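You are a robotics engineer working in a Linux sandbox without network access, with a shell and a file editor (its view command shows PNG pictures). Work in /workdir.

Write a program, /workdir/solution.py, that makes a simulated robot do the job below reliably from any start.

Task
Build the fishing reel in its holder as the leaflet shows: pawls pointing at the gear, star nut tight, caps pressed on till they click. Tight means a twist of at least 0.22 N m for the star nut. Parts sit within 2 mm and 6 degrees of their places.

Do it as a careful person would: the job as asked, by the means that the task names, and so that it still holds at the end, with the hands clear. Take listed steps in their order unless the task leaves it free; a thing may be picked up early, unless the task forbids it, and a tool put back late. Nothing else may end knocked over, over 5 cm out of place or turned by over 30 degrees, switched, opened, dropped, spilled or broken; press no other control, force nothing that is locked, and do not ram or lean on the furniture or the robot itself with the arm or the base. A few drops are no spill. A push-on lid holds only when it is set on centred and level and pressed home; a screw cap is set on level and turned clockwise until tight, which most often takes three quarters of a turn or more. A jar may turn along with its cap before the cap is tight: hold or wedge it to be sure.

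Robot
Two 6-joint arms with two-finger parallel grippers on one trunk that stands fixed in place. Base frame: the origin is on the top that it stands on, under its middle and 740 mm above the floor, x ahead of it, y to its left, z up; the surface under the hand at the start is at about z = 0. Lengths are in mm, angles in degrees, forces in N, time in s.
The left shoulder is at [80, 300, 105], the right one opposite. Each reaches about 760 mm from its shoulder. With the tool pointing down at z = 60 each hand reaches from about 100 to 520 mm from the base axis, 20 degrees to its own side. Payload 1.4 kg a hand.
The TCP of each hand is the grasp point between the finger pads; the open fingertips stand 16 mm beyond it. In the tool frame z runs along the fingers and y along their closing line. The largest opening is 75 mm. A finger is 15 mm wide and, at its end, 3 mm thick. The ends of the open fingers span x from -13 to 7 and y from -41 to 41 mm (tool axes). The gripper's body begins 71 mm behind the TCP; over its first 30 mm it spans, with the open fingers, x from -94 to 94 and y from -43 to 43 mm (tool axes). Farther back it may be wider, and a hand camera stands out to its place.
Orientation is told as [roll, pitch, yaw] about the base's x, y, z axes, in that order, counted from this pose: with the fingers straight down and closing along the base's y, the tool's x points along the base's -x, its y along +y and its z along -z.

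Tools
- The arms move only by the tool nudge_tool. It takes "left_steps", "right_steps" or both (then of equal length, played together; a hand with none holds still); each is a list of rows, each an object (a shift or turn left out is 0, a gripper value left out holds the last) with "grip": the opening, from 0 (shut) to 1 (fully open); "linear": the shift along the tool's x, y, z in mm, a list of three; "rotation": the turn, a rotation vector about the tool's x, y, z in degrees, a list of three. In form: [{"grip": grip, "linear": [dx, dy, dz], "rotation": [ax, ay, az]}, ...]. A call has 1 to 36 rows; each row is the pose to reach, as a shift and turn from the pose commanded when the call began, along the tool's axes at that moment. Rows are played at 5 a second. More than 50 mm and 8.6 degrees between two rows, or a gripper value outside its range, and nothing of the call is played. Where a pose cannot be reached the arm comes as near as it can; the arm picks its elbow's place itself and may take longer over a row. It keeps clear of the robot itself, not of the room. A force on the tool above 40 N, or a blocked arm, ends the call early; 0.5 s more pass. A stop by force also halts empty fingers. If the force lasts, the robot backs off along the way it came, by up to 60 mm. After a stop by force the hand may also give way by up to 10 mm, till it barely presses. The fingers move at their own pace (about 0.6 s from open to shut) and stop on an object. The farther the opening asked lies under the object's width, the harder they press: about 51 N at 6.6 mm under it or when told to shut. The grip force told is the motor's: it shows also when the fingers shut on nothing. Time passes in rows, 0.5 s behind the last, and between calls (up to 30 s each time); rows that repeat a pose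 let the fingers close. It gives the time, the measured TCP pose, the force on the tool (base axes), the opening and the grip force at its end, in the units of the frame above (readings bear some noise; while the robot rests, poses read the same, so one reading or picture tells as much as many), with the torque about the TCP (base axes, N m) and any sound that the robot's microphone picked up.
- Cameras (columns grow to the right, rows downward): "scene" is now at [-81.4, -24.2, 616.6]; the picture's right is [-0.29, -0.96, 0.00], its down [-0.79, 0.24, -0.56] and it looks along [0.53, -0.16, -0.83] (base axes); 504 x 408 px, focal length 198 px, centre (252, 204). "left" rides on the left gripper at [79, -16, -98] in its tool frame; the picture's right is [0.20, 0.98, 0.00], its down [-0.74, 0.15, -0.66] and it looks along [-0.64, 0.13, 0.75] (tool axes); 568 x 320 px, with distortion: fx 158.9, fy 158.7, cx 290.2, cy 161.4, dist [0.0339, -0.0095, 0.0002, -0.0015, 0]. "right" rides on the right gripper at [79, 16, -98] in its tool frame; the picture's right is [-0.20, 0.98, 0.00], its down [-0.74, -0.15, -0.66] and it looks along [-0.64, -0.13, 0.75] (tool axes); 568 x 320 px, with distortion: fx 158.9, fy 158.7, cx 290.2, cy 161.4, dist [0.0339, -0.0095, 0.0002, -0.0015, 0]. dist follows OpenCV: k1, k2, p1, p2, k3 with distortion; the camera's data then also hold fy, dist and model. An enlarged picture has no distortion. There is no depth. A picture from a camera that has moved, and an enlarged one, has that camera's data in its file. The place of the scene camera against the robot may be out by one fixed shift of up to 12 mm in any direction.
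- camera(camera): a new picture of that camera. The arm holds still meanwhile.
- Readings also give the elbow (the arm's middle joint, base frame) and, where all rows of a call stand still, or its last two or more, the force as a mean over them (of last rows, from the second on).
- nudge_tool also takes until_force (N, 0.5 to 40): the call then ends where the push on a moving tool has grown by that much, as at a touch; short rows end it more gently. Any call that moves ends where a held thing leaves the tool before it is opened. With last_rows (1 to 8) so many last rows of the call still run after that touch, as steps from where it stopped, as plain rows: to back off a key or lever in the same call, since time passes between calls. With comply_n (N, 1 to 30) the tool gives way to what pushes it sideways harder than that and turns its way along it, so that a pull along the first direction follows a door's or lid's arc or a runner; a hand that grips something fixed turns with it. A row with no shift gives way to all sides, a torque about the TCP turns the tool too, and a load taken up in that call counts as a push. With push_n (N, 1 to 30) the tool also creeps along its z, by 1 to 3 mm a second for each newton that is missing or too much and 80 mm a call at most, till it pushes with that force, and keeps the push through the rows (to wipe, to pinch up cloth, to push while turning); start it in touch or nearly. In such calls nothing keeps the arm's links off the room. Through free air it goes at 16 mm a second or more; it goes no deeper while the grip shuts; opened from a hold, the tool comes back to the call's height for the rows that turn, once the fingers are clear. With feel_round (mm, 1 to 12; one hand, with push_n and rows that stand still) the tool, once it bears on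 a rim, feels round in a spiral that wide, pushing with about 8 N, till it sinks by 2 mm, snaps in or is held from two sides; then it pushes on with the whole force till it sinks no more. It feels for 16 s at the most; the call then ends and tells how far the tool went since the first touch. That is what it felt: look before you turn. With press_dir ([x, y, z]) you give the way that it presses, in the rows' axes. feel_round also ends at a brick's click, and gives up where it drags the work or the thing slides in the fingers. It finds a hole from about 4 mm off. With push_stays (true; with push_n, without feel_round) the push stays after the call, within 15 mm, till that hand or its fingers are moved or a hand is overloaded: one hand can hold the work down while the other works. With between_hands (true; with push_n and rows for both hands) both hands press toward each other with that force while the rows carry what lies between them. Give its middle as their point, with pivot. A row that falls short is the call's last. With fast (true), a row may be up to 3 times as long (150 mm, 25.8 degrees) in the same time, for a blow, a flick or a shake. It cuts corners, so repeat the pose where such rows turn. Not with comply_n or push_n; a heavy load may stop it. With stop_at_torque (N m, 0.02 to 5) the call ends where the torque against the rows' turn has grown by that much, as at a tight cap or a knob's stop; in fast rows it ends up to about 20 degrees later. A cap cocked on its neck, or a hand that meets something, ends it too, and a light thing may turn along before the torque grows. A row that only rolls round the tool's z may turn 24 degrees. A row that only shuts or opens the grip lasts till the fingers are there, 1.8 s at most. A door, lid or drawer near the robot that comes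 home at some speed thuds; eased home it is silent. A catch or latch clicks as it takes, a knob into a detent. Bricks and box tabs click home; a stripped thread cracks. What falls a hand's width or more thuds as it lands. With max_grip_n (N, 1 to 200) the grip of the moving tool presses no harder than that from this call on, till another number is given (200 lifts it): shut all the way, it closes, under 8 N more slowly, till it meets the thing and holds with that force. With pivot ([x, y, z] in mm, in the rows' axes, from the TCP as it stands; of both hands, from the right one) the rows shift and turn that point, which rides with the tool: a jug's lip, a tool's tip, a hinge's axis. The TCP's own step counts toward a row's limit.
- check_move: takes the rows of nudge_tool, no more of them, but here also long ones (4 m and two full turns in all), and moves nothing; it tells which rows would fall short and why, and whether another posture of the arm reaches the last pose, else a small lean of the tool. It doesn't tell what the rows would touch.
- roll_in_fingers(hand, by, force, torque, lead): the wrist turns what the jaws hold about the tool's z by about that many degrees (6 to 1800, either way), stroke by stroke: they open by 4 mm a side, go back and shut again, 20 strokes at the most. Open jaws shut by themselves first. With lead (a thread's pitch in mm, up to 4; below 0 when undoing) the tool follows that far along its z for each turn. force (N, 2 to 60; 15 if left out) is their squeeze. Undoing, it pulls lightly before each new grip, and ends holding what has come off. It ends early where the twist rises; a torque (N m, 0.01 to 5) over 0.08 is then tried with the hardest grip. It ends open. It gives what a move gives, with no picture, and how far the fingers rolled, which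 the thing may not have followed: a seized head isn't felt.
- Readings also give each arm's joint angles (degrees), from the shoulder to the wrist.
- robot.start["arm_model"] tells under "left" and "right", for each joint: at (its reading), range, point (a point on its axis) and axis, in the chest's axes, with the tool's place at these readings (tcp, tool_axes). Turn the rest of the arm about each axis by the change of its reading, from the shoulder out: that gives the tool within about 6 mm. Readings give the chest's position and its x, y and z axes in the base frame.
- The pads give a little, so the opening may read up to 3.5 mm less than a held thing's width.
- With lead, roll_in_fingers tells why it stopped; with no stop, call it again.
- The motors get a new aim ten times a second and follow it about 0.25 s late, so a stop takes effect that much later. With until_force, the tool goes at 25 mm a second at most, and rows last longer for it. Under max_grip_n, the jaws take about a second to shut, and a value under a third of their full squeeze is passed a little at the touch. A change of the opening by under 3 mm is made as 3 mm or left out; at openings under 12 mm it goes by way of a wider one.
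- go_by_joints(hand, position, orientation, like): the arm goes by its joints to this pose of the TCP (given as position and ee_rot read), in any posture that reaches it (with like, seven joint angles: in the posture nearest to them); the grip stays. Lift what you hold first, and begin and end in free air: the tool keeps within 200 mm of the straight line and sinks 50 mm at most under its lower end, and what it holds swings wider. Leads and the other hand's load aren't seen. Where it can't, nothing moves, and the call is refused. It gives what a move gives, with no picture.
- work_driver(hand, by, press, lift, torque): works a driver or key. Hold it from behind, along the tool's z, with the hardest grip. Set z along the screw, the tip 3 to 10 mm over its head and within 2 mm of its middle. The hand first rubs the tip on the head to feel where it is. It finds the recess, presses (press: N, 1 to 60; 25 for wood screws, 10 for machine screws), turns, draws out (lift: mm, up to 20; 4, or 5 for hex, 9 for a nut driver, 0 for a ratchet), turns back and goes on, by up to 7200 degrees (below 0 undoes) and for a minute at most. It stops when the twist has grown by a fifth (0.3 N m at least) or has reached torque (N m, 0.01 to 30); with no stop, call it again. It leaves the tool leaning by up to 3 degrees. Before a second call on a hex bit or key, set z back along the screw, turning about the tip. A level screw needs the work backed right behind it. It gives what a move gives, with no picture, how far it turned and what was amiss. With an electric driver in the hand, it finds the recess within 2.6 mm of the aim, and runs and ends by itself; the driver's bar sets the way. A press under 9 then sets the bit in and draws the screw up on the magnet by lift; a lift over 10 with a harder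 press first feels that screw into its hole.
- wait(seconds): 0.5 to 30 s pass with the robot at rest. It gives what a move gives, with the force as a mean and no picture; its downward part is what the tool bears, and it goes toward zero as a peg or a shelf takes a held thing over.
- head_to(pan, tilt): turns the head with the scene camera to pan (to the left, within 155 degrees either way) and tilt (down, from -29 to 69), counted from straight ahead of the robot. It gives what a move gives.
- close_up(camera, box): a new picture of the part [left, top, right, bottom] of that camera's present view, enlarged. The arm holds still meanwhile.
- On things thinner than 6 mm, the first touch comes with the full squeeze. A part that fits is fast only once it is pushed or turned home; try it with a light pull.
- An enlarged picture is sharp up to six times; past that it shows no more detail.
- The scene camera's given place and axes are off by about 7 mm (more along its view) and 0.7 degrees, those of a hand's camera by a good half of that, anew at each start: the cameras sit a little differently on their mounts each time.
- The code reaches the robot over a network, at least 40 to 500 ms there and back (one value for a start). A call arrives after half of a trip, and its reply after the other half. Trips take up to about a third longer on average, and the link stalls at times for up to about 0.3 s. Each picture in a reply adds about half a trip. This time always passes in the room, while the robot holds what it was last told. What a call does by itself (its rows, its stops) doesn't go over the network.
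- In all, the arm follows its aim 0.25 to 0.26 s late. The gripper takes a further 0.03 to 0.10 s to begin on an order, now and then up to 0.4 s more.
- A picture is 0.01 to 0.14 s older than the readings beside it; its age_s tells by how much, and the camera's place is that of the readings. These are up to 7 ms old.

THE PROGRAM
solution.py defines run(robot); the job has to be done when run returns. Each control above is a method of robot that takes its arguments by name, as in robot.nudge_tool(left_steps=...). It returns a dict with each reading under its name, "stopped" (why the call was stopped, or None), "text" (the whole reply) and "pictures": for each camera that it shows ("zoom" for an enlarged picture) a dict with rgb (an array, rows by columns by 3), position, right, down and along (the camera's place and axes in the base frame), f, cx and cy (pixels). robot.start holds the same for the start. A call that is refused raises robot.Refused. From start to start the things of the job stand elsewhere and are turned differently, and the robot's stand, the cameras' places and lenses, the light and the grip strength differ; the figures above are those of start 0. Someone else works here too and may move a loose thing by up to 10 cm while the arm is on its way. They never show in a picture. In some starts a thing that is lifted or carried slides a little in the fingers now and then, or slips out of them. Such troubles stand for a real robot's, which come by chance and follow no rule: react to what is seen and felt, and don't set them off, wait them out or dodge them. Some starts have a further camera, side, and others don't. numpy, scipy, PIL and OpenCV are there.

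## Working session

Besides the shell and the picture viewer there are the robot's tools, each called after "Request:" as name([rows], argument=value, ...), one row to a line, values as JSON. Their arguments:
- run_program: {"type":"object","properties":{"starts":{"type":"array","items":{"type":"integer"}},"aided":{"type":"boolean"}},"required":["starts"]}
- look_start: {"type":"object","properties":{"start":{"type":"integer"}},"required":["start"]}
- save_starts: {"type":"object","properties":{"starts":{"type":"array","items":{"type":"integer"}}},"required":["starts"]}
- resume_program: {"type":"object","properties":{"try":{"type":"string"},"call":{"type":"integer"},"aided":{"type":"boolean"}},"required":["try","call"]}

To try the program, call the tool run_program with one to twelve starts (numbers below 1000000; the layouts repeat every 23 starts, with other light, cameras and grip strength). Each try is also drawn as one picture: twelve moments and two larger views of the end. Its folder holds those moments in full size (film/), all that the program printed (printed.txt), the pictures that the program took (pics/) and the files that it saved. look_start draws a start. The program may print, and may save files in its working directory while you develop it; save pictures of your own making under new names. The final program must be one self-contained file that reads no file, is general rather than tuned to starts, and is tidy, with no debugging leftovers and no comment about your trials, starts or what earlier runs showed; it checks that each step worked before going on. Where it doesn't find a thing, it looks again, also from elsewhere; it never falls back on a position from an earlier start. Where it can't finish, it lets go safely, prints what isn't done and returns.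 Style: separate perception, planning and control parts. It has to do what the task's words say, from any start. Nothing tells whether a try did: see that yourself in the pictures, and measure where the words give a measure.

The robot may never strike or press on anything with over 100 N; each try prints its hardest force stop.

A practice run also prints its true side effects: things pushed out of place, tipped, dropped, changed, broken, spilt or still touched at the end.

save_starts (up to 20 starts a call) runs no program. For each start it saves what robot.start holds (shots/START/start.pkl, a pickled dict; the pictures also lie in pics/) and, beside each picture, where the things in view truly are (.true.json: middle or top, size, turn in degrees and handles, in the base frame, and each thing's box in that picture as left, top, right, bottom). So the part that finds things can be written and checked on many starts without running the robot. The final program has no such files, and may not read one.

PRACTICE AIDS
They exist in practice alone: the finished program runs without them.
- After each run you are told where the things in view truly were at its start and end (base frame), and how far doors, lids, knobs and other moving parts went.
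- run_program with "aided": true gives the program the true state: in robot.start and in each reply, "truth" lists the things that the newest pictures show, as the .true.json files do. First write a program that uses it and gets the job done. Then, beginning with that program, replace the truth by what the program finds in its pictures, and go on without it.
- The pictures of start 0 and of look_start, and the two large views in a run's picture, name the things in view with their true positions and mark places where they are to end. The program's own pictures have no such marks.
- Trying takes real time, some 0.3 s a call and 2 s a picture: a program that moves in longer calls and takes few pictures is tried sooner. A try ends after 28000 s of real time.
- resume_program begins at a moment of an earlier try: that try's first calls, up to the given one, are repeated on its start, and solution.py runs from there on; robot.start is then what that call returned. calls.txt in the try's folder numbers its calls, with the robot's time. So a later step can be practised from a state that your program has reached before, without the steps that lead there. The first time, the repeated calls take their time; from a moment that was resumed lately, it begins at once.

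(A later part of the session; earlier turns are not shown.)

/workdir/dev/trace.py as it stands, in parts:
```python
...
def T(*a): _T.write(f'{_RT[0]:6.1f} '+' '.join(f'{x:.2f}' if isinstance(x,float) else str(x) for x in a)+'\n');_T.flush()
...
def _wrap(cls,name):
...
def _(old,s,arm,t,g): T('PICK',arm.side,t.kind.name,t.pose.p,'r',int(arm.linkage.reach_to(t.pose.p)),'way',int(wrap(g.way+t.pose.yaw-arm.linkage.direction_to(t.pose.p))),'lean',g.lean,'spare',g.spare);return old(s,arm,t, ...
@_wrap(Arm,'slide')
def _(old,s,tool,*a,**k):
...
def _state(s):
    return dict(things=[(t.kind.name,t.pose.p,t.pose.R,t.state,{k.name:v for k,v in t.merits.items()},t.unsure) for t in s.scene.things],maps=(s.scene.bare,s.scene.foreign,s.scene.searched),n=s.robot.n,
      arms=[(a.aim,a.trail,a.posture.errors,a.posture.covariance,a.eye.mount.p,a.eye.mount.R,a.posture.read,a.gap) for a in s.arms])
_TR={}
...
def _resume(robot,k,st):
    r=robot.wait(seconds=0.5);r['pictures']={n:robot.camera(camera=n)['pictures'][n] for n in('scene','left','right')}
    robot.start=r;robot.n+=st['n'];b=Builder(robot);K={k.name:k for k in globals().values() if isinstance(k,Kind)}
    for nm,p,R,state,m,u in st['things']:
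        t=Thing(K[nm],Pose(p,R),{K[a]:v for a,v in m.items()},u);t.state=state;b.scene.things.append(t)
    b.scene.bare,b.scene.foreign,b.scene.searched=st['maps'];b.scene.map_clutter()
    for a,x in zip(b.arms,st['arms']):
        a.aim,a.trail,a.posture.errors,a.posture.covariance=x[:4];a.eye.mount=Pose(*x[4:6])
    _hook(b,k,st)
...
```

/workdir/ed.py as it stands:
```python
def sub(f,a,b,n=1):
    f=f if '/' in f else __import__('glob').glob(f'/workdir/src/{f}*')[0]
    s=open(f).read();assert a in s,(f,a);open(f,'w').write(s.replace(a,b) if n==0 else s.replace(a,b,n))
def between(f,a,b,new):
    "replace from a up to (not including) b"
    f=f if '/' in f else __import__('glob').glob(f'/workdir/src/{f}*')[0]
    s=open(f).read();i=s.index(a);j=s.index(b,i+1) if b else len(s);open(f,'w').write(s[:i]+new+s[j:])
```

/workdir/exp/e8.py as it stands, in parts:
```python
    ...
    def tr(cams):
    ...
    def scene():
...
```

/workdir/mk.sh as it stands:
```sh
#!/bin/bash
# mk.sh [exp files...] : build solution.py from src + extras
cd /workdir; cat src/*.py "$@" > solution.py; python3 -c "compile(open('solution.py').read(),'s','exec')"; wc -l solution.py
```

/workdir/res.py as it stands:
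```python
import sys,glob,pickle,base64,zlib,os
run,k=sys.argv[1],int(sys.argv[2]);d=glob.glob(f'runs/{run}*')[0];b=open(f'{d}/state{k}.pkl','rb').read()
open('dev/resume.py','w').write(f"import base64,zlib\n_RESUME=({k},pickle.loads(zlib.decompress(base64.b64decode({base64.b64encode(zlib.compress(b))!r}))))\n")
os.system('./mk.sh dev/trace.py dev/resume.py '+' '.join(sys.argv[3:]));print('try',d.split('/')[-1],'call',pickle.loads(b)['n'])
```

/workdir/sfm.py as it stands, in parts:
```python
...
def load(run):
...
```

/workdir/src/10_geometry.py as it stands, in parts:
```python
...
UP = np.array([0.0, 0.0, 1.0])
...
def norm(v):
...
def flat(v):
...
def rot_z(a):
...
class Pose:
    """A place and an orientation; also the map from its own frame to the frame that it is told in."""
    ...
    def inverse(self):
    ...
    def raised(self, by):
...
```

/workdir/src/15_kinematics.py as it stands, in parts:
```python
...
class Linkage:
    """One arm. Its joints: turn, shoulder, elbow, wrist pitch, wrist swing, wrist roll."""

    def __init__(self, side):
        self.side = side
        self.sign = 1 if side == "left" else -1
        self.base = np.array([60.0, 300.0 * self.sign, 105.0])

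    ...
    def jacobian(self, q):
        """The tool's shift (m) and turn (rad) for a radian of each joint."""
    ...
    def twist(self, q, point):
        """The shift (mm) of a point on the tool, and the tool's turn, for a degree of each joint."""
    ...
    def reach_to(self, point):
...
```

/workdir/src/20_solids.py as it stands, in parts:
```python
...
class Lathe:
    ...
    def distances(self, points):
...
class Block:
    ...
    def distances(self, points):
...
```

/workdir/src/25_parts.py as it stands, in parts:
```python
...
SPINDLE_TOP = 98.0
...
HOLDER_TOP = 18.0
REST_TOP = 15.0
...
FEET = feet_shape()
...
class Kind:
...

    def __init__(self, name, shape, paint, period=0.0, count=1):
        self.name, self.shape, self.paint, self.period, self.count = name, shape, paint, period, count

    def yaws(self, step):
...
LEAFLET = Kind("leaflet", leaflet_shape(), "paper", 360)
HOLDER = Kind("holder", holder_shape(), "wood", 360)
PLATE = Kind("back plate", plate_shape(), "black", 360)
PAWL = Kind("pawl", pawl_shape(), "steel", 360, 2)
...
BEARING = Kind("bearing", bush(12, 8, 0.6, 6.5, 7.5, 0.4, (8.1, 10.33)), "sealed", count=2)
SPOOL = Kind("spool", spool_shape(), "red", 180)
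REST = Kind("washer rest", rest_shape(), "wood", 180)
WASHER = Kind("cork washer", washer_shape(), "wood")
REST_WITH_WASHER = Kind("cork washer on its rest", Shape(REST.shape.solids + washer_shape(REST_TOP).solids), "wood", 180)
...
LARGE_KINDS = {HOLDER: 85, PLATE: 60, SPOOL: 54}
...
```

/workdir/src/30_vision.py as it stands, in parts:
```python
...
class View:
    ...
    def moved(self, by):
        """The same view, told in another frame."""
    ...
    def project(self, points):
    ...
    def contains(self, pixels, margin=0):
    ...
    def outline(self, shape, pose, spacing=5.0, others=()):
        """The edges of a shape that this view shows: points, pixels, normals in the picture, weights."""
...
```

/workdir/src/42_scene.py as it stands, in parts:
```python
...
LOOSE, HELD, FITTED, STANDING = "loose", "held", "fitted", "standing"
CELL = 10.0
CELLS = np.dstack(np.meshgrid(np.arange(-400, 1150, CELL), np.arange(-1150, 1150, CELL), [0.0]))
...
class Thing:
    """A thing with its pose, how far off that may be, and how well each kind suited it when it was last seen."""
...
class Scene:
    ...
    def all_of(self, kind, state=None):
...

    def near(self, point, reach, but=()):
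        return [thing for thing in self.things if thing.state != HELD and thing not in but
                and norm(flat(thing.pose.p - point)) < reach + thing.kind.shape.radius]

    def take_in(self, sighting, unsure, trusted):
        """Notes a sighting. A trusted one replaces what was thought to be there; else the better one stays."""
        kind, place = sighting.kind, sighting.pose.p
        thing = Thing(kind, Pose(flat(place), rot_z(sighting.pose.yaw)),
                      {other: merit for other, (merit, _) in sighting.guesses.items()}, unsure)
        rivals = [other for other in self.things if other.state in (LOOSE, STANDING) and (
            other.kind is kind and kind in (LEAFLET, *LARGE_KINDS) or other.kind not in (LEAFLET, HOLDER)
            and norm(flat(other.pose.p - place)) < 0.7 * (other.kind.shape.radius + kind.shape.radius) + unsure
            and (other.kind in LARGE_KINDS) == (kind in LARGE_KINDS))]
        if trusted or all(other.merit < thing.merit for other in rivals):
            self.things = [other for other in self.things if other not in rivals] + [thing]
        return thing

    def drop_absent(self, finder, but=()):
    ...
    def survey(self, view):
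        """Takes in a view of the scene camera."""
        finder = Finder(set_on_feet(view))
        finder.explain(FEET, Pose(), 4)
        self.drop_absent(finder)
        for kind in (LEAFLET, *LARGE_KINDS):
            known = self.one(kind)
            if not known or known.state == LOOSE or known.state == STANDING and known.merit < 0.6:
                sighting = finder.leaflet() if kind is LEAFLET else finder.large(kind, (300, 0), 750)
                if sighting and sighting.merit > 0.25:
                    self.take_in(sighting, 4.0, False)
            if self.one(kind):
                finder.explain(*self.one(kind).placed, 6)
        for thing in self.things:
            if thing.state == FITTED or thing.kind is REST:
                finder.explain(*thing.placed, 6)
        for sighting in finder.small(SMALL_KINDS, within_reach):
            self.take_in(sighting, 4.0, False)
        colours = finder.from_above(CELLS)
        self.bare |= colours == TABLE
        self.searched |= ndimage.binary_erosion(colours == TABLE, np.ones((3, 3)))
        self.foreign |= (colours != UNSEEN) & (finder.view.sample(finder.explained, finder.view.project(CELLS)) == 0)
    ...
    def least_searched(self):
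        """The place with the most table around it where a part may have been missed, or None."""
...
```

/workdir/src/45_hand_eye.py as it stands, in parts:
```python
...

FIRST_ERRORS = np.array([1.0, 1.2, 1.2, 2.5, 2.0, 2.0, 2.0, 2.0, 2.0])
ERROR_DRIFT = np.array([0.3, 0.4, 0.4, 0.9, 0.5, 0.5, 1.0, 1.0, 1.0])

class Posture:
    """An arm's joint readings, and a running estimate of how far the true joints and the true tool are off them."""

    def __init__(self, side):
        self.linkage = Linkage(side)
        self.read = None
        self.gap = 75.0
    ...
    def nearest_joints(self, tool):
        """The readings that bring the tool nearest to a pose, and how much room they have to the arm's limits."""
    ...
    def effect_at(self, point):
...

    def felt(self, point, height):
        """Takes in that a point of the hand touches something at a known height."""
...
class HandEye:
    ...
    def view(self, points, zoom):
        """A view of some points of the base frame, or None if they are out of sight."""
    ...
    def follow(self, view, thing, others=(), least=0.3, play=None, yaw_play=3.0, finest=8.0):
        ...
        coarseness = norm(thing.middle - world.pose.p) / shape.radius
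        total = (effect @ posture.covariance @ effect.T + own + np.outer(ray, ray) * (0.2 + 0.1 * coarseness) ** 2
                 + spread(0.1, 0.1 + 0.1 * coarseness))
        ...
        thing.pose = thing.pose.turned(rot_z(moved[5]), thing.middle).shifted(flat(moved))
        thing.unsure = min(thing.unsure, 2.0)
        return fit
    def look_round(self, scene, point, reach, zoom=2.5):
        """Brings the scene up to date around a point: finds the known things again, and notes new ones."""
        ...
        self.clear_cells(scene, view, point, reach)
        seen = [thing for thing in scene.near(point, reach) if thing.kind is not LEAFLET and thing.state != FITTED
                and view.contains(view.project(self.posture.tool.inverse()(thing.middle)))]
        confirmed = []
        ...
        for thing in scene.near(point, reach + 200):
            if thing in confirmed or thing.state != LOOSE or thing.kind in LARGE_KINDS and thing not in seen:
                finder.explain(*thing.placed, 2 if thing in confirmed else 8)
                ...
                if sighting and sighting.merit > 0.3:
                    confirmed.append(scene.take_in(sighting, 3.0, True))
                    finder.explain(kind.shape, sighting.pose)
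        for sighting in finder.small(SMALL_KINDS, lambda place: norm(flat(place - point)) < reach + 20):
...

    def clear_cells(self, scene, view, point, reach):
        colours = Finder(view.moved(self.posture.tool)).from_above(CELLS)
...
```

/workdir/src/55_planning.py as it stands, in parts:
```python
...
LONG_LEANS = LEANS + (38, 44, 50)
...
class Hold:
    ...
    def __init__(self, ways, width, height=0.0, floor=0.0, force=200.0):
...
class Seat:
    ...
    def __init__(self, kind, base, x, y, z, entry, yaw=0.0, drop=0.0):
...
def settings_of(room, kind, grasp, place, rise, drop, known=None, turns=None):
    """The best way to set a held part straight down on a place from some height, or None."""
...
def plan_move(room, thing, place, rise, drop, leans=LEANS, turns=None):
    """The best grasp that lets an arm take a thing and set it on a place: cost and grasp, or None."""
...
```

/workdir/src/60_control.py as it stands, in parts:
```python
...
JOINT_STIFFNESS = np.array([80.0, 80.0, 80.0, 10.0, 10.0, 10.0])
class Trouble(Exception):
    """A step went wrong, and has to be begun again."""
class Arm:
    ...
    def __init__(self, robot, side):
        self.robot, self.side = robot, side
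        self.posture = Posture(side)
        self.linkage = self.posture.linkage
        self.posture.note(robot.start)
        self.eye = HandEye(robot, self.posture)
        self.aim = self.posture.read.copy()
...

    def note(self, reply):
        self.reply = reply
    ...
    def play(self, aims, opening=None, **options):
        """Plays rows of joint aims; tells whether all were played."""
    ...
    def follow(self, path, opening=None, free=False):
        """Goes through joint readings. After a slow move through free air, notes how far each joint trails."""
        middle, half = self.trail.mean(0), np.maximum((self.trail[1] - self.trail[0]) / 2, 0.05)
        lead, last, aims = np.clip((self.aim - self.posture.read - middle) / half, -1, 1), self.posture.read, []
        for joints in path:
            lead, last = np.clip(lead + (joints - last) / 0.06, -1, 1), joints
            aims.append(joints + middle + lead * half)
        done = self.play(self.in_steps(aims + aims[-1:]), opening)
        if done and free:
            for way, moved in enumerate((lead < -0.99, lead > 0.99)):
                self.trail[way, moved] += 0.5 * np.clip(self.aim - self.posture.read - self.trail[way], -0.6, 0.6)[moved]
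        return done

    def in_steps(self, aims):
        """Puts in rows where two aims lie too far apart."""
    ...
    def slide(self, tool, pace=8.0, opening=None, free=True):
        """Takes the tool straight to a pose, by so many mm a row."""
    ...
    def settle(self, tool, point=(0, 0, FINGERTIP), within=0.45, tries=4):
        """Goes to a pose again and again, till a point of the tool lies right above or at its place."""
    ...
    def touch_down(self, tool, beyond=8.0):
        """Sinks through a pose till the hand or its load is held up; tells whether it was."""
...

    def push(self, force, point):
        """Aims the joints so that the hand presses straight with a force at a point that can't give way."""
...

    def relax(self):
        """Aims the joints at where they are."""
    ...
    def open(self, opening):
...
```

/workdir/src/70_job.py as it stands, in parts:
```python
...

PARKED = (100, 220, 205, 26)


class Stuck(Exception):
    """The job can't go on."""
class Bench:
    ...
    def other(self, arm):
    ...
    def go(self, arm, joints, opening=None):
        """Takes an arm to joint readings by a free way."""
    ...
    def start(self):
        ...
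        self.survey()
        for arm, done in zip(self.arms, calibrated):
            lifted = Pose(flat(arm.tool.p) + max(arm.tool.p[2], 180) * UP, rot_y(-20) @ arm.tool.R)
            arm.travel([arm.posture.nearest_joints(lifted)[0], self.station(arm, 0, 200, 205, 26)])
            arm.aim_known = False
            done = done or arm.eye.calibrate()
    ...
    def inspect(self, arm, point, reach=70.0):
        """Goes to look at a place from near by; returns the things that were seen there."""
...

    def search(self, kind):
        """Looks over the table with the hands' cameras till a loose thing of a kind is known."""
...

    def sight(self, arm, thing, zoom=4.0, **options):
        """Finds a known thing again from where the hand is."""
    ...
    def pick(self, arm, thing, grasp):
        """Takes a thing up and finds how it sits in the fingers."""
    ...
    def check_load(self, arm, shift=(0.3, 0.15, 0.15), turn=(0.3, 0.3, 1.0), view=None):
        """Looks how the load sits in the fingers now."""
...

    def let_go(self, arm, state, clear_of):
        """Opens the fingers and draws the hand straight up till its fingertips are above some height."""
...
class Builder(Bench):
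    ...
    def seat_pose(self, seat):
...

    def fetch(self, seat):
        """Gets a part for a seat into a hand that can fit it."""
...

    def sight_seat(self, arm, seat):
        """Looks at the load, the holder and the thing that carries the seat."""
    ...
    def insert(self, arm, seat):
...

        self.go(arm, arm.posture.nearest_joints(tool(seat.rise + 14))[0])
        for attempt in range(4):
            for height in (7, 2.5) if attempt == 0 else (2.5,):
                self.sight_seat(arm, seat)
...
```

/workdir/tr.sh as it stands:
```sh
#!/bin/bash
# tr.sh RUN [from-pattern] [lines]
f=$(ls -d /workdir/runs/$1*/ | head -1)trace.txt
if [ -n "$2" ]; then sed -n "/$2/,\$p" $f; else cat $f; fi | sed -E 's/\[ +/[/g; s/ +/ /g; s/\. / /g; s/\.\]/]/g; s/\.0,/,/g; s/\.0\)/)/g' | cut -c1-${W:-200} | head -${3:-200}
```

```bash
cd /workdir
python3 - <<'E'
from ed import *
between('45','FIRST_ERRORS','class Posture','''JOINT_ERRORS = np.array([0.35, 0.35, 0.4, 2.8, 1.8, 1.6])
ERROR_DRIFT = np.array([0.04, 0.06, 0.06, 0.3, 0.2, 0.2, 0.8, 0.8, 1.0])


''')
between('45','    def __init__(self, side):','    def note','''    def __init__(self, side, start):
        self.linkage = Linkage(side)
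        self.read = self.gap = None
        self.note(start)
        effect = np.vstack([np.eye(6), -self.linkage.twist(self.read, self.linkage.tool(self.read).p)[:3]]) * JOINT_ERRORS
        self.first_covariance = effect @ effect.T + np.diag((1.5 * ERROR_DRIFT) ** 2)
        self.errors, self.covariance = np.zeros(9), self.first_covariance

''')
sub('45','''    """An arm's joint readings, and a running estimate of how far the true joints and the true tool are off them."""
''','''    """An arm's joint readings, and a running estimate of how far the true joints and the true tool are off them.

    The tool's position is read rightly where the arm starts; its orientation isn't.
    """
''')
sub('45','''    def felt(self''','''    def unsure_at(self, point):
        effect = self.effect_at(point)[:2]
        return math.sqrt(np.linalg.eigvalsh(effect @ self.covariance @ effect.T)[-1])

    def doubt_anew(self):
        self.covariance = self.covariance + self.first_covariance + np.diag((3 * ERROR_DRIFT) ** 2)

    def felt(self''')
sub('45','''(0.2 + 0.1 * coarseness) ** 2''','''(0.3 * coarseness) ** 2''')
sub('45','''thing.unsure = min(thing.unsure, 2.0)''','''thing.unsure = min(thing.unsure, max(2.0, posture.unsure_at(thing.middle)))''')
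sub('45','''confirmed.append(scene.take_in(sighting, 3.0, True))
                    finder''','''confirmed.append(self.take_in(scene, sighting))
                    finder''')
sub('45','''confirmed.append(scene.take_in(sighting, 3.0, True))''','''confirmed.append(self.take_in(scene, sighting))''')
sub('45','''    def clear_cells''','''    def take_in(self, scene, sighting):
        return scene.take_in(sighting, math.hypot(2.0, self.posture.unsure_at(sighting.pose.p)), True)

    def clear_cells''')
sub('45','''        seen = [thing for thing in scene.near(point, reach) if thing.kind is not LEAFLET and thing.state != FITTED
                and view.contains(view.project(self.posture.tool.inverse()(thing.middle)))]''','''        world = view.moved(self.posture.tool)
        seen = [thing for thing in scene.near(point, reach) if thing.kind is not LEAFLET and thing.state != FITTED
                and len(world.outline(*thing.placed)[0]) > 6]''')
sub('60','''        self.posture = Posture(side)
        self.linkage = self.posture.linkage
        self.posture.note(robot.start)
''','''        self.posture = Posture(side, robot.start)
        self.linkage = self.posture.linkage
''')
sub('60','''        middle, half = self.trail.mean(0), np.maximum((self.trail[1] - self.trail[0]) / 2, 0.05)
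        lead, last, aims = np.clip((self.aim - self.posture.read - middle) / half, -1, 1), self.posture.read, []
        for joints in path:
            lead, last = np.clip(lead + (joints - last) / 0.06, -1, 1), joints
            aims.append(joints + middle + lead * half)
''','''        middle, half = self.trail.mean(0), np.maximum((self.trail[1] - self.trail[0]) / 2, 0.05)
        lead, last, aims = np.clip((self.ahead - middle) / half, -1, 1), self.posture.read, []
        for joints in path:
            lead, last = np.clip(lead + (joints - last) / 0.06, -1, 1), joints
            aims.append(joints + middle + lead * half + self.bearing_load(joints))
''')
sub('60','''np.clip(self.aim - self.posture.read - self.trail[way], -0.6, 0.6)[moved]
        return done
''','''np.clip(self.ahead - self.trail[way], -0.6, 0.6)[moved]
        return done

    @property
    def ahead(self):
        """How far the aim is ahead of the joints, apart from what the load needs."""
        return self.aim - self.posture.read - self.bearing_load(self.posture.read)

    def bearing_load(self, joints):
        return self.bend(joints, self.load.kind.weight * UP) if self.load else 0.0

    def bend(self, joints, force):
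        """How far the aim has to be ahead of the joints for the hand to put forth a force."""
        return np.degrees(self.linkage.jacobian(joints)[:3].T @ force / JOINT_STIFFNESS)
''')
between('60','    def push(self','    def relax','''    def push(self, force):
        """Aims the joints so that the hand presses with a force on something that doesn't give way."""
        bend = self.bend(self.posture.read, force)
        aim = self.posture.read + bend + np.where(bend > 0, self.trail[1], self.trail[0]) * np.minimum(np.abs(bend) / 0.3, 1)
        return self.play(self.in_steps(list(np.linspace(self.aim, aim, 4)[1:]) + [aim]))

''')
sub('25','''period=0.0, count=1):
        self.name, self.shape, self.paint, self.period, self.count = name, shape, paint, period, count
''','''period=0.0, count=1, weight=0.0):
        self.name, self.shape, self.paint = name, shape, paint
        self.period, self.count, self.weight = period, count, weight
''')
sub('25','"black", 360)','"black", 360, weight=3.0)')
sub('25','"red", 180)','"red", 180, weight=1.5)')
# start: calibrating looks
sub('70','''        for arm, done in zip(self.arms, calibrated):
''','''        for arm, done in zip(self.arms, calibrated):
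            if done:
                arm.eye.look_round(self.scene, flat(arm.tool.p) * [0.9, 0.7, 0], 250.0)
''')
between('70','    def fetch(self','    def sight_seat','''    def best_plan(self, thing, seat):
        """The arm that can best bring a thing to a seat, with cost and grasp; or None."""
        plans = [(plan_move(self.room(arm), thing, self.seat_pose(seat), seat.rise, seat.drop), arm) for arm in self.arms]
        plans = [(arm, *plan) for plan, arm in plans if plan and plan[0] < WORST_PLAN]
        return min(plans, key=lambda plan: plan[1], default=None)

    def fetch(self, seat):
        """Gets a part for a seat into a hand that can fit it."""
        for _ in range(6):
            thing = self.search(seat.kind, self.seat_pose(seat).p)
            plan = self.best_plan(thing, seat)
            arm = plan[0] if plan else min(self.arms, key=lambda arm: arm.linkage.reach_to(thing.pose.p))
            thing = self.confirm(arm, thing)
            plan = self.best_plan(thing, seat)
            if plan and plan[0] is arm:
                self.pick(arm, thing, plan[2])
                return arm
            if not plan:
                self.bring_nearer(arm, thing, seat)
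        raise Trouble(f"the {seat.kind.name} can't be brought to its place")

    def bring_nearer(self, arm, thing, seat):
        """Sets a thing down where, and turned so that, an arm can bring it to its seat."""
        room = self.room(arm)
        for spot in free_spots(self.scene, thing, [other.linkage for other in self.arms], self.seat_pose(seat).p)[:6]:
            spare = Thing(thing.kind, Pose(spot))
            turns = [turn for turn in thing.kind.yaws(45) if self.best_plan(Thing(thing.kind, Pose(spot, rot_z(turn))), seat)]
            plan = turns and plan_move(room, thing, Pose(spot), 10, 0, LONG_LEANS, with_twins(thing.kind, turns))
            if plan:
                self.pick(arm, thing, plan[1])
                return self.set_down(arm, Pose(spot), with_twins(thing.kind, turns))
        raise Stuck(f"the {thing.kind.name} can't be taken")

''')
sub('70','''            spare = Thing(thing.kind, Pose(spot))
''','')
sub('70','''PARKED = (100, 220, 205, 26)
''','''PARKED = (100, 220, 205, 26)
WORST_PLAN = 9.0
''')
between('70','    def search(self','    def sight(self','''    def search(self, kind, near):
        """A loose thing of a kind. If none is known, the hands' cameras look over the table."""
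        for _ in range(2):
            while not self.scene.loose(kind) and (point := self.scene.least_searched()) is not None:
                self.scene.searched |= np.linalg.norm(CELLS - point, axis=2) < 130
                try:
                    self.inspect(min(self.arms, key=lambda arm: abs(arm.linkage.reach_to(point) - 350)), point, 170.0)
                except Trouble:
                    pass
            if self.scene.loose(kind):
                return self.scene.loose(kind)[0]
            self.scene.searched[:] = False
        raise Stuck(f"no {kind.name} is to be seen")

    def confirm(self, arm, thing):
        """Goes to look at a thing from near by, and returns it as it is found there."""
        seen = self.inspect(arm, thing.middle, 70.0 + thing.kind.shape.radius / 2)
        seen = [other for other in self.scene.loose(thing.kind) if other in seen]
        if not seen:
            self.scene.things = [other for other in self.scene.things if other is not thing]
            self.scene.searched &= np.linalg.norm(CELLS - thing.pose.p, axis=2) > 130
            raise Trouble(f"the {thing.kind.name} isn't where it was")
        return min(seen, key=lambda other: norm(other.pose.p - thing.pose.p))

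''')
sub('70','''    def let_go(self''','''    def set_down(self, arm, place, turns=None):
        """Sets the load down on the table."""
        setting = settings_of(self.room(arm), arm.load.kind, arm.grasp, place, 10, 0, turns=turns)
        if setting is None:
            raise Trouble(f"the {arm.load.kind.name} can't be set down")
        place = place @ Pose(R=rot_z(setting.turn))
        self.go(arm, arm.posture.nearest_joints(place.raised(18) @ arm.grasp.part.inverse())[0])
        self.check_load(arm)
        tool = place @ arm.grasp.part.inverse()
        arm.slide(tool.raised(6))
        arm.touch_down(tool.raised(3), 12.0)
        arm.relax()
        thing = arm.load
        self.let_go(arm, LOOSE, thing.kind.shape.height)
        thing.pose, thing.unsure = Pose(flat(thing.pose.p), thing.pose.R), 3.0

    def let_go(self''')
sub('70','''        self.go(arm, arm.posture.nearest_joints(tool(seat.rise + 14))[0])
        for attempt in range(4):
''','''        over = HOLDER_TOP + SPINDLE_TOP - self.seat_pose(seat).p[2] if seat.base is not HOLDER else seat.rise
        self.go(arm, arm.posture.nearest_joints(tool(over + 15))[0])
        if over > seat.rise:
            self.sight_seat(arm, seat)
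            arm.settle(tool(over + 8), within=2.5, tries=1)
            arm.slide(tool(seat.rise + 12), 15.0)
        for attempt in range(4):
''')
sub('42','''    def near(self''','''    def loose(self, kind):
        return self.all_of(kind, LOOSE)

    def near(self''')
# the washer and its rest become two things
sub('42','''        if trusted or all(other.merit < thing.merit for other in rivals):
            self.things = [other for other in self.things if other not in rivals] + [thing]
        return thing
''','''        found = [thing]
        if kind is REST_WITH_WASHER:
            found = [Thing(part, thing.pose.raised(z), {part: thing.merit}, unsure) for part, z in ((REST, 0), (WASHER, REST_TOP))]
        if trusted or all(other.merit < thing.merit for other in rivals):
            self.things = [other for other in self.things if other not in rivals] + found
        return found[-1]
''')
sub('42','''            if thing.state == FITTED or thing.kind is REST:''','''            if thing.state == FITTED or thing.kind is REST and not self.loose(WASHER):''')
sub('45','''            if thing in confirmed or thing.state != LOOSE or thing.kind in LARGE_KINDS and thing not in seen:''','''            if thing.kind is REST and any(washer not in confirmed for washer in scene.loose(WASHER)):
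                continue
            if thing in confirmed or thing.state != LOOSE or thing.kind in LARGE_KINDS and thing not in seen:''')
open('src/55_planning.py','a').write('''

def with_twins(kind, turns):
    """Some turns of a kind, with all those after which it looks the same."""
    return [turn + twin for turn in turns for twin in np.arange(0, 360, kind.period or 15)]


def free_spots(scene, thing, linkages, goal):
    """Places on the bare table with room around them, the handiest for both arms and for a goal first."""
    taken = ~ndimage.binary_closing(scene.bare, iterations=2) | scene.unknown
    for shape, pose in [(FEET, Pose())] + [other.placed for other in scene.things if other.state != HELD]:
        taken |= (shape.distances(pose.inverse()(CELLS.reshape(-1, 3))) < 6).reshape(taken.shape)
    room = CELL * ndimage.distance_transform_edt(~taken) - thing.kind.shape.radius
    reaches = [np.linalg.norm((CELLS - linkage.base)[..., :2], axis=2) for linkage in linkages]
    awkward = [np.maximum(np.abs(reach - 320) - 90, 0) for reach in reaches]
    users = {int(np.argmin([linkage.reach_to(point) for linkage in linkages])) for point in (thing.pose.p, goal)}
    cost = sum(awkward[user] for user in users) + 3 * np.maximum(55 - room, 0) + 0.1 * np.linalg.norm(CELLS - goal, axis=2)
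    cost[room < 8] = math.inf
    spots = []
    while len(spots) < 12 and cost.min() < 400:
        spots.append(CELLS.reshape(-1, 3)[cost.argmin()])
        cost[np.linalg.norm(CELLS - spots[-1], axis=2) < 45] = math.inf
    return spots
''')
sub('dev/trace.py','''@_wrap(Arm,'slide')''','''@_wrap(Builder,'best_plan')
def _(old,s,t,seat):
    r=old(s,t,seat)
    if t in s.scene.things: T(' plan',t.kind.name,r and (r[0].side,round(r[1],1),r[2].lean))
    return r
@_wrap(Bench,'set_down')
def _(old,s,arm,p,*a): T('SET_DOWN',arm.side,p.p);return old(s,arm,p,*a)
@_wrap(Arm,'slide')''')
sub('dev/trace.py','''a.posture.read,a.gap) for''','''a.posture.first_covariance) for''')
sub('dev/trace.py','''a.eye.mount=Pose(*x[4:6])''','''a.eye.mount=Pose(*x[4:6]);a.posture.first_covariance=x[6]''')
E
./mk.sh dev/trace.py
```

```text
2370 solution.py
```

Request:
run_program(starts=[3,24], aided=true)

```text
start 3: the program ran to its end; ended at 1305 s after 686 calls; force stops 0; side effects: none; picture: runs/018_start3/film.png
truly, at the start (base frame, mm): reel back plate middle [176.0, 53.0, 49.0], turned -92.0 degrees; ratchet gear middle [328.0, 98.0, 5.0], turned -95.0 degrees; ball bearing middle [356.0, 169.0, 4.0], turned -161.0 degrees; line spool middle [439.0, -222.0, 29.0], turned -80.0 degrees; ball bearing middle [374.0, 302.0, 4.0], turned -15.0 degrees; cork washer middle [382.0, -405.0, 17.0], turned -121.0 degrees; pressure plate middle [478.0, -509.0, 4.0], turned -122.0 degrees; spacer sleeve middle [275.0, -358.0, 6.0], turned -170.0 degrees; reel handle middle [454.0, -384.0, 13.0], turned -107.0 degrees; line guard middle [467.0, 76.0, 21.0], turned 85.0 degrees; spindle cap middle [288.0, -510.0, 7.0], turned -159.0 degrees; handle cap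 middle [416.0, 67.0, 7.0], turned -66.0 degrees; handle cap middle [490.0, 25.0, 7.0], turned -158.0 degrees; washer rest middle [382.0, -405.0, 8.0], turned -121.0 degrees; leaflet middle [621.0, -146.0, 133.0], turned -89.0 degrees; sea line box middle [650.0, 250.0, 55.0], turned -82.0 degrees
truly, at the end (base frame, mm): reel back plate middle [290.0, -180.0, 67.0], turned -90.0 degrees; ratchet gear middle [263.0, -205.0, 29.0], turned -121.0 degrees; ball bearing middle [286.0, -180.0, 82.0], turned 167.0 degrees; line spool middle [286.0, -180.0, 78.0], turned -89.0 degrees; ball bearing middle [286.0, -180.0, 51.0], turned -78.0 degrees; reel handle middle [454.0, -384.0, 13.0], turned -107.0 degrees; line guard middle [467.0, 76.0, 21.0], turned 85.0 degrees; star nut middle [222.0, -601.0, 6.0], turned 140.0 degrees; spindle cap middle [288.0, -510.0, 7.0], turned -159.0 degrees; handle cap middle [416.0, 67.0, 7.0], turned -66.0 degrees; washer rest middle [382.0, -405.0, 8.0], turned -121.0 degrees; leaflet middle [621.0, -146.0, 133.0], turned -89.0 degrees; reel grease box middle [660.0, -600.0, 30.0], turned -92.0 degrees
1304 not done: no star nut is to be seen

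start 24: the program ran to its end; ended at 227 s after 204 calls; force stops 0; side effects: reel pawl is still touched; reel plate is still touched; picture: runs/018_start24/film.png
truly, at the start (base frame, mm): reel back plate middle [142.0, -58.0, 49.0], turned -1.0 degrees; check pawl middle [152.0, 119.0, 5.0], turned 76.0 degrees; check pawl middle [417.0, -47.0, 5.0], turned 173.0 degrees; ratchet gear middle [297.0, 140.0, 5.0], turned 104.0 degrees; ball bearing middle [359.0, 70.0, 4.0], turned 59.0 degrees; line spool middle [160.0, -623.0, 29.0], turned -78.0 degrees; ball bearing middle [393.0, -137.0, 4.0], turned -74.0 degrees; cork washer middle [449.0, -244.0, 17.0], turned -52.0 degrees; pressure plate middle [453.0, -369.0, 4.0], turned 41.0 degrees; spacer sleeve middle [366.0, -270.0, 6.0], turned 124.0 degrees; reel handle middle [422.0, -609.0, 13.0], turned 94.0 degrees; reel handle middle [354.0, -446.0, 13.0], turned 14.0 degrees; line guard middle [432.0, 88.0, 21.0], turned -158.0 degrees; spindle cap middle [373.0, -528.0, 7.0], turned 153.0 degrees; handle cap middle [348.0, 0.0, 7.0], turned -53.0 degrees; washer rest middle [449.0, -244.0, 8.0], turned -52.0 degrees
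truly, at the end (base frame, mm): reel back plate middle [287.0, -179.0, 69.0], turned -90.0 degrees; check pawl middle [284.0, -151.0, 41.0], turned -89.0 degrees; check pawl middle [283.0, -211.0, 31.0], turned 90.0 degrees; ball bearing middle [359.0, 70.0, 4.0], turned 59.0 degrees; line spool middle [160.0, -623.0, 29.0], turned -78.0 degrees; ball bearing middle [393.0, -137.0, 4.0], turned -74.0 degrees; cork washer middle [449.0, -244.0, 17.0], turned -52.0 degrees; pressure plate middle [453.0, -369.0, 4.0], turned 41.0 degrees; spacer sleeve middle [366.0, -270.0, 6.0], turned 124.0 degrees; reel handle middle [422.0, -609.0, 13.0], turned 94.0 degrees; reel handle middle [354.0, -446.0, 13.0], turned 14.0 degrees; line guard middle [432.0, 88.0, 21.0], turned -158.0 degrees; star nut middle [189.0, -403.0, 6.0], turned -122.0 degrees; spindle cap middle [373.0, -528.0, 7.0], turned 153.0 degrees; handle cap middle [348.0, 0.0, 7.0], turned -53.0 degrees; washer rest middle [449.0, -244.0, 8.0], turned -52.0 degrees
157 again: the pawl isn't where it was
227 not done: the pawl won't go on
```

```bash
cd /workdir; ls -d runs/018*; W=170 ./tr.sh 018_start24 "FIT 2" | grep -v -E "follow #[0-9]+ (holder|back plate) ok .* tool \[-?0(\.[0-4])? ?-?0(\.[0-4])? ?-?0(\.[0-4])? ?\]" | awk 'NR<75'
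```

```text
runs/018_start24
runs/018_start3
 142.1 ==== FIT 2 pawl call 134 cpu 36
 142.1 plan pawl None
 142.1 travel right [[16, -515, 207]]
 146.7 travel left [[150, 150, 79]]
 154.6 follow #52 pawl ok 0.68 51 tool [0.7 0.3 1.2] [0.3 -0.1 0 ] thing [-0.3 -0.1] 0.30
 154.6 round #53 ['pawl 0.72 [151.5 115.9]'] err [0.1 0 -0 -0.3 -1.2 -1.1 -0.9 3.9 1.9]
 154.6 plan pawl None
 154.6 PICK left pawl [151.5 115.9 0 ] r 205 way -25 lean 10 spare 6.00
 154.6 travel left [[151, 118, 35]]
 154.6 TRUTH check pawl (192, 174, 5) 76.00
 157.2 follow #54 pawl FAIL 0.10 151 tool [0 0 0] [0 0 0] thing [0 0] 0.00
 157.2 PRINT again: the pawl isn't where it was
 157.2 plan pawl None
 157.2 travel left [[150, 150, 79]]
 159.0 follow #55 pawl FAIL 0.12 46 tool [0 0 0] [0 0 0] thing [0 0] 0.00
 159.0 round #56 ['pawl 0.70 [193.5 170.1]'] err [0.1 0 -0 -0.3 -1.2 -1.1 -0.9 3.9 1.9]
 159.0 plan pawl ('left', np.float64(6.6), 24)
 159.0 PICK left pawl [193.5 170.1 0 ] r 186 way 104 lean 24 spare 6.00
 159.0 travel left [[151, 152, 135], [197, 156, 134], [190, 165, 36]]
 167.6 follow #57 pawl ok 0.57 107 tool [1.1 -2.5 -0.1] [-0.7 -0.2 0 ] thing [-1.2 1.3] 0.30
 168.8 slide [-2.8 4.6 -0.3] miss [0.4 -0.8 -0.6] 0.20 F [0.7 -1.2 0.4]
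 169.8 slide [-0.4 0.8 -5.4] miss [-0.7 0.5 -2 ] 0.50 F [0.3 0.5 -0.5]
 169.8 follow #58 pawl ok 0.55 117 tool [0.2 -0.4 0.1] [-0.3 0 0 ] thing [-0.1 0 ] -0.50
 171.1 slide [0.4 0.1 -7 ] miss [0.6 -0.5 0.6] 0.40 F [0.5 -0.2 0.6]
 172.5 slide [-0.6 0.6 -7 ] miss [1.2 -0.7 4.9] 0.10 F [0 -1.1 7.5]
 172.5 felt 2.33
 174.8 closed 13.10 56.20
 174.8 TRUTH check pawl (191, 175, 16) 76.00
 176.2 slide [0 0 12] miss [-1.3 1.3 -0.6] 0.40 F [-0.9 0.2 -1.6] load z 11.38
 176.2 held #59 pawl 0.63 gap 13.10 d [-0.8 0.3 1.2] [-0.1 2.5 0.4]
 176.2 travel left [[294, -154, 153]]
 176.2 TRUTH check pawl (292, -159, 131) -88.00 tilt 3
 183.9 held #60 pawl 0.63 gap 13.10 d [0.1 -0 0.1] [-0.1 -0.3 -0 ]
 183.9 follow #61 holder ok 0.63 394 tool [1.2 1.9 -2.1] [1 0.1 0.6] thing [-0 -0] -0.10
 183.9 TRUTH check pawl (285, -150, 124) -88.00 tilt 1
 185.9 slide [-6.8 8.7 -3.5] miss [0 -0.7 -2.6] 0.00 F [1.2 -2.7 1.2] load z 121.39
 185.9 TRUTH check pawl (284, -148, 47) -88.00 tilt 1
 187.9 slide [-0.1 0.7 -74.7] miss [-0.3 0.3 -3.2] 0.50 F [1.7 -2.8 0.2] load z 43.55
 187.9 held #64 pawl 0.62 gap 13.10 d [-0.2 0 0.1] [-0.2 -0.3 -0.1]
 187.9 follow #65 holder ok 0.58 549 tool [-0.3 0.9 -0.8] [0.4 0.1 -0 ] thing [-0 -0] 0.10
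 187.9 TRUTH reel back plate (289, -181, 67) -90.00
 187.9 TRUTH check pawl (285, -149, 46) -89.00 tilt 1
 189.7 slide [0.6 -2.4 -0.5] miss [-0.7 1.5 -0.1] 0.30 F [-1.7 4.9 -1.4] load z 41.56
 189.7 held #68 pawl 0.62 gap 13.10 d [-0.1 0.1 0.1] [-0.1 -0.2 0 ]
 189.7 TRUTH check pawl (286, -151, 47) -89.00 tilt 2
 191.3 slide [-0 -1.5 -4.5] miss [0.7 -0.5 4.7] 0.50 F [1 -0.8 2.5] load z 41.87
 191.3 held #72 pawl 0.62 gap 13.10 d [-0.1 0 0.1] [-0.1 -0.1 0.1]
 191.3 TRUTH check pawl (286, -151, 45) -88.00 tilt 2
 191.3 TRUTH check pawl (284, -212, 29) 89.00
 193.0 slide [-1.2 0.2 -5.2] miss [1.7 -0.9 3.7] 0.70 F [1.4 0.9 1.8] load z 40.36
 194.3 slide [-1.5 0.8 -3.6] miss [1.6 -0.9 3.5] 0.60 F [-1.2 3.4 0.9] load z 40.16
 195.3 slide [-1.5 0.8 -3.4] miss [1.7 -0.8 3.6] 0.70 F [1 0.7 1 ] load z 40.26
 195.3 TRUTH reel back plate (288, -181, 67) -90.00
 195.3 TRUTH check pawl (286, -151, 45) -88.00 tilt 1
 195.3 TRUTH check pawl (284, -212, 29) 90.00
 196.3 slide [-1.5 0.7 -3.5] miss [1.6 -0.7 3.1] 0.60 F [1.1 1.3 0.9] load z 39.76
 196.3 TRUTH reel back plate (288, -180, 67) -90.00
 196.3 TRUTH check pawl (286, -152, 40) -88.00 tilt 1
 198.3 slide [-1.5 0.6 -12 ] miss [1.6 -1.4 6.8] 0.70 F [0 -0.3 3.9] load z 34.46
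 198.3 TRUTH reel back plate (287, -180, 68) -90.00
 198.3 TRUTH check pawl (285, -150, 41) -88.00 tilt 1
 199.4 slide [-1.4 1.3 4.3] miss [0.8 0.2 -2.3] 0.10 F [-1.6 3.3 -0.4] load z 36.43
 199.4 held #76 pawl 0.62 gap 13.10 d [-0.1 0.1 0.1] [-0.2 0 -0.3]
 199.4 TRUTH reel back plate (287, -180, 67) -90.00
 199.4 TRUTH check pawl (286, -151, 41) -88.00 tilt 1
 201.1 slide [-2.3 0.5 0.6] miss [3.1 -1.2 -0.9] 0.60 F [1.2 0.3 0 ] load z 36.31
 201.1 held #80 pawl 0.62 gap 13.10 d [-0.1 0 0.1] [-0.1 -0 0 ]
 202.8 slide [-3.1 1.2 0.5] miss [2.9 -1.3 -0.2] 0.70 F [2.8 -1.4 0.1] load z 36.51
 203.8 slide [-2.8 1.3 0.2] miss [2.9 -1.3 -0.2] 0.70 F [1.9 0.4 0 ] load z 36.51
 204.8 slide [-2.8 1.3 0.2] miss [2.8 -1.2 -0.1] 0.60 F [1.7 0.9 -0.7] load z 36.62
 204.8 TRUTH reel back plate (287, -180, 68) -90.00 tilt 1
 204.8 TRUTH check pawl (284, -212, 30) 90.00 tilt 1
 205.8 slide [-2.7 1.2 0.1] miss [1.7 -0.5 0.5] 0.20 F [1.2 -0.2 -0.4] load z 37.23
 207.6 slide [-1.7 0.5 -9.5] miss [2.4 -3 7.7] 1.00 F [3.4 -2.3 2.9] load z 35.40
```

```bash
cd /workdir && W=170 ./tr.sh 018_start3 "" 2000 | grep -E "FIT|PICK|SET_DOWN|felt|PRINT|FAIL|STOP|TEXT|plan|tilt ([4-9]|[1-9][0-9])" | head -90
```

```text
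 0.0 follow #4 handle cap FAIL 0.87 39 tool [0 0 0] [0 0 0] thing [0 0] 0.00
 0.0 follow #5 line guard FAIL 0.39 186 tool [0 0 0] [0 0 0] thing [0 0] 0.00
 37.8 ==== FIT 0 back plate call 46 cpu 20
 37.8 plan back plate ('right', np.float64(0.6), 10)
 60.4 plan back plate ('right', np.float64(0.6), 10)
 60.4 PICK right back plate [172.4 50.2 0 ] r 367 way 1 lean 10 spare 6.00
 96.4 ==== FIT 1 pawl call 77 cpu 22
 96.4 plan pawl ('right', np.float64(1.9), 10)
 99.9 plan pawl ('right', np.float64(1.9), 10)
 99.9 PICK right pawl [220.2 158.9 0 ] r 486 way -62 lean 10 spare 6.00
 111.2 felt 2.30
 142.3 ==== FIT 2 pawl call 112 cpu 24
 175.0 plan pawl None
 189.3 plan pawl ('left', np.float64(2.9), 24)
 189.3 PICK left pawl [221.9 199.7 0 ] r 190 way 41 lean 24 spare 6.00
 197.9 felt 2.94
 198.8 TRUTH check pawl (234, 203, 5) 29.00 tilt 4
 200.4 TRUTH check pawl (233, 204, 16) 29.00 tilt 4
 202.1 TRUTH check pawl (303, -181, 119) -95.00 tilt 10
 208.4 TRUTH check pawl (299, -183, 117) -95.00 tilt 9
 211.4 TRUTH check pawl (293, -160, 50) -93.00 tilt 5
 213.8 TRUTH check pawl (294, -160, 49) -94.00 tilt 5
 216.4 TRUTH check pawl (294, -160, 44) -94.00 tilt 5
 219.3 TRUTH check pawl (293, -159, 41) -93.00 tilt 4
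 222.0 TRUTH check pawl (293, -160, 41) -93.00 tilt 4
 226.7 TRUTH check pawl (293, -161, 37) -94.00 tilt 4
 236.7 TRUTH reel back plate (284, -179, 73) -90.00 tilt 4
 239.1 TRUTH check pawl (292, -160, 38) -93.00 tilt 4
 243.0 TRUTH reel back plate (284, -180, 73) -90.00 tilt 5
 249.7 TRUTH reel back plate (284, -180, 73) -90.00 tilt 4
 260.2 ==== FIT 3 gear call 183 cpu 31
 260.2 plan gear ('left', np.float64(2), 31)
 267.7 plan gear ('left', np.float64(2), 31)
 267.7 PICK left gear [329.6 98.2 0 ] r 336 way -1 lean 31 spare 6.00
 281.9 felt -1.36
 284.4 TRUTH ratchet gear (306, 104, 7) -93.00 tilt 5
 286.0 TRUTH ratchet gear (254, -181, 107) -117.00 tilt 8
 292.7 TRUTH ratchet gear (264, -185, 109) -117.00 tilt 5
 295.8 TRUTH ratchet gear (264, -184, 109) -117.00 tilt 5
 298.6 TRUTH ratchet gear (267, -186, 112) -114.00 tilt 4
 301.7 TRUTH reel back plate (303, -180, 80) -90.00 tilt 10
 301.7 TRUTH check pawl (304, -162, 41) -93.00 tilt 10
 301.7 TRUTH check pawl (293, -211, 43) 97.00 tilt 10
 303.4 TRUTH reel back plate (295, -179, 74) -89.00 tilt 5
 303.4 TRUTH check pawl (300, -163, 35) -93.00 tilt 5
 303.4 TRUTH check pawl (289, -212, 37) 98.00 tilt 5
 303.4 TRUTH ratchet gear (272, -184, 112) -114.00 tilt 4
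 304.6 TRUTH check pawl (306, -162, 41) -93.00 tilt 10
 308.2 TRUTH reel back plate (302, -180, 79) -90.00 tilt 9
 308.2 TRUTH check pawl (306, -162, 40) -93.00 tilt 9
 308.2 TRUTH check pawl (293, -211, 42) 96.00 tilt 9
 308.2 TRUTH ratchet gear (284, -168, 113) -112.00 tilt 6
 309.4 follow #108 back plate FAIL 0.19 825 tool [0 0 0] [0 0 0] thing [0 0] 0.00
 309.4 TRUTH reel back plate (293, -182, 71) -91.00 tilt 4
 309.4 TRUTH check pawl (303, -162, 34) -95.00 tilt 4
 309.4 TRUTH check pawl (288, -211, 31) 94.00 tilt 4
 312.4 TRUTH reel back plate (304, -180, 81) -90.00 tilt 11
 312.4 TRUTH check pawl (308, -163, 41) -94.00 tilt 11
 312.4 TRUTH check pawl (293, -211, 44) 94.00 tilt 11
 315.3 TRUTH reel back plate (298, -180, 77) -90.00 tilt 5
 315.3 TRUTH check pawl (306, -163, 38) -94.00 tilt 5
 315.3 TRUTH check pawl (291, -211, 39) 94.00 tilt 5
 315.3 TRUTH ratchet gear (276, -172, 112) -115.00 tilt 5
 316.7 TRUTH reel back plate (302, -181, 80) -91.00 tilt 9
 316.7 TRUTH check pawl (308, -163, 40) -95.00 tilt 9
 316.7 TRUTH check pawl (293, -211, 41) 93.00 tilt 9
 318.5 TRUTH reel back plate (302, -180, 79) -91.00 tilt 9
 321.8 TRUTH reel back plate (303, -180, 80) -90.00 tilt 9
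 321.8 TRUTH check pawl (312, -163, 39) -94.00 tilt 9
 321.8 TRUTH check pawl (293, -211, 42) 91.00 tilt 9
 321.8 TRUTH ratchet gear (275, -214, 60) -117.00 tilt 6
 325.6 TRUTH reel back plate (303, -180, 79) -90.00 tilt 9
 325.6 TRUTH check pawl (313, -163, 39) -94.00 tilt 9
 325.6 TRUTH check pawl (293, -211, 42) 90.00 tilt 9
 325.6 TRUTH ratchet gear (270, -207, 52) -118.00 tilt 4
 328.9 TRUTH ratchet gear (269, -207, 51) -118.00 tilt 4
 330.1 TRUTH reel back plate (305, -180, 82) -90.00 tilt 11
 330.1 TRUTH check pawl (313, -163, 41) -94.00 tilt 11
 330.1 TRUTH check pawl (294, -211, 45) 91.00 tilt 11
 330.1 TRUTH ratchet gear (271, -207, 50) -117.00 tilt 11
 334.2 ==== FIT 4 bearing call 228 cpu 35
 334.2 plan bearing ('left', np.float64(1.9), 31)
 340.6 plan bearing ('left', np.float64(1.9), 31)
 340.6 PICK left bearing [371 302.1 0 ] r 311 way 0 lean 31 spare 6.00
 356.0 felt 0.54
 391.1 TRUTH ball bearing (286, -181, 87) -75.00 tilt 4
 402.6 ==== FIT 5 spool call 274 cpu 37
 402.6 plan spool None
 418.4 plan spool ('right', np.float64(0.6), 10)
 418.4 PICK right spool [439.2 -223.9 0 ] r 386 way 0 lean 10 spare 6.00
```

```bash
cd /workdir && W=230 ./tr.sh 018_start3 "" 22 | grep -v -E "TRUTH|scene"; W=170 ./tr.sh 018_start3 "189.3 plan" 14;  W=170 ./tr.sh 018_start3 "FIT 3" 24
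```

```text
 0.0 calib True [76.7 -15.4 -95.7]
 0.0 calib True [79.5 18.9 -104.2]
 0.0 survey #1 7.54 10
 0.0 follow #2 bearing ok 0.62 279 tool [0.9 -0.3 0.5] [-0.3 -3.4 0 ] thing [-1.6 1.8] 0.10
 0.0 follow #3 handle cap ok 0.56 29 tool [-0.4 0.6 3.1] [-4.3 -2.8 1.8] thing [-3.7 2.9] -0.00
 260.2 ==== FIT 3 gear call 183 cpu 31
 260.2 plan gear ('left', np.float64(2), 31)
 260.2 travel left [[162, 105, 45], [300, 118, 79]]
 260.2 TRUTH check pawl (293, -163, 29) -93.00
 267.7 follow #88 bearing ok 0.61 240 tool [1 -0.1 0.7] [-0 -0.2 -0 ] thing [-2.6 0.2] -0.00
 267.7 follow #89 gear ok 0.63 181 tool [-0.2 0.1 -0.6] [0.1 0 -0 ] thing [1.2 0.5] 0.20
 267.7 round #90 ['bearing 0.75 [355.3 168.5]', 'gear 0.62 [329.6 98.2]', 'handle cap 0.72 [424.4 64.1]'] err [1.1 -0.1 -0.4 -4.5 -1.9 -0.7 -16.7 4.6 -1.1]
 267.7 plan gear ('left', np.float64(2), 31)
 267.7 PICK left gear [329.6 98.2 0 ] r 336 way -1 lean 31 spare 6.00
 267.7 travel left [[324, 102, 36]]
 271.4 follow #91 gear ok 0.59 352 tool [-0.7 0.5 -1.6] [0.2 0.2 -0 ] thing [0.6 0.8] -1.00
 273.4 slide [11.3 1.4 9.2] miss [-4.4 3 -6.4] 1.30 F [-0.7 -0.4 -0.8]
 274.9 slide [4.1 -2.9 6.2] miss [-5.6 -4.8 -2.5] 1.30 F [0.3 0.5 -2.2]
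 276.5 slide [5.4 4.8 -3.6] miss [-9.2 0.6 -13 ] 3.00 F [-0.5 0.2 1.1]
 276.5 follow #92 gear ok 0.57 349 tool [0.4 -0.4 0.1] [0 -0.1 -0 ] thing [-0.1 0.3] -0.30
 278.5 slide [7.8 0.1 12.6] miss [2 0.3 -0.4] 0.40 F [-0.8 0.2 -1 ]
 280.1 slide [-1.9 -0.3 -8.6] miss [-7.8 -3.7 -5.2] 2.40 F [-2.5 2.9 9.6]
 281.9 slide [7.2 3.5 -1.5] miss [-5.5 -1.8 1.6] 1.30 F [-1.4 0.5 4.6]
 281.9 felt -1.36
 282.9 TRUTH ratchet gear (324, 93, 5) -92.00
 284.4 closed 35.00 60.30
 284.4 TRUTH ratchet gear (306, 104, 7) -93.00 tilt 5
 286.0 slide [0 0 12] miss [-18.7 9.8 -8.8] 4.90 F [0 0.4 -1.7] load z 3.03
 286.0 held #93 gear 0.55 gap 35.00 d [0.4 -0.4 -1.4] [-1.4 -1.2 -2 ]
```

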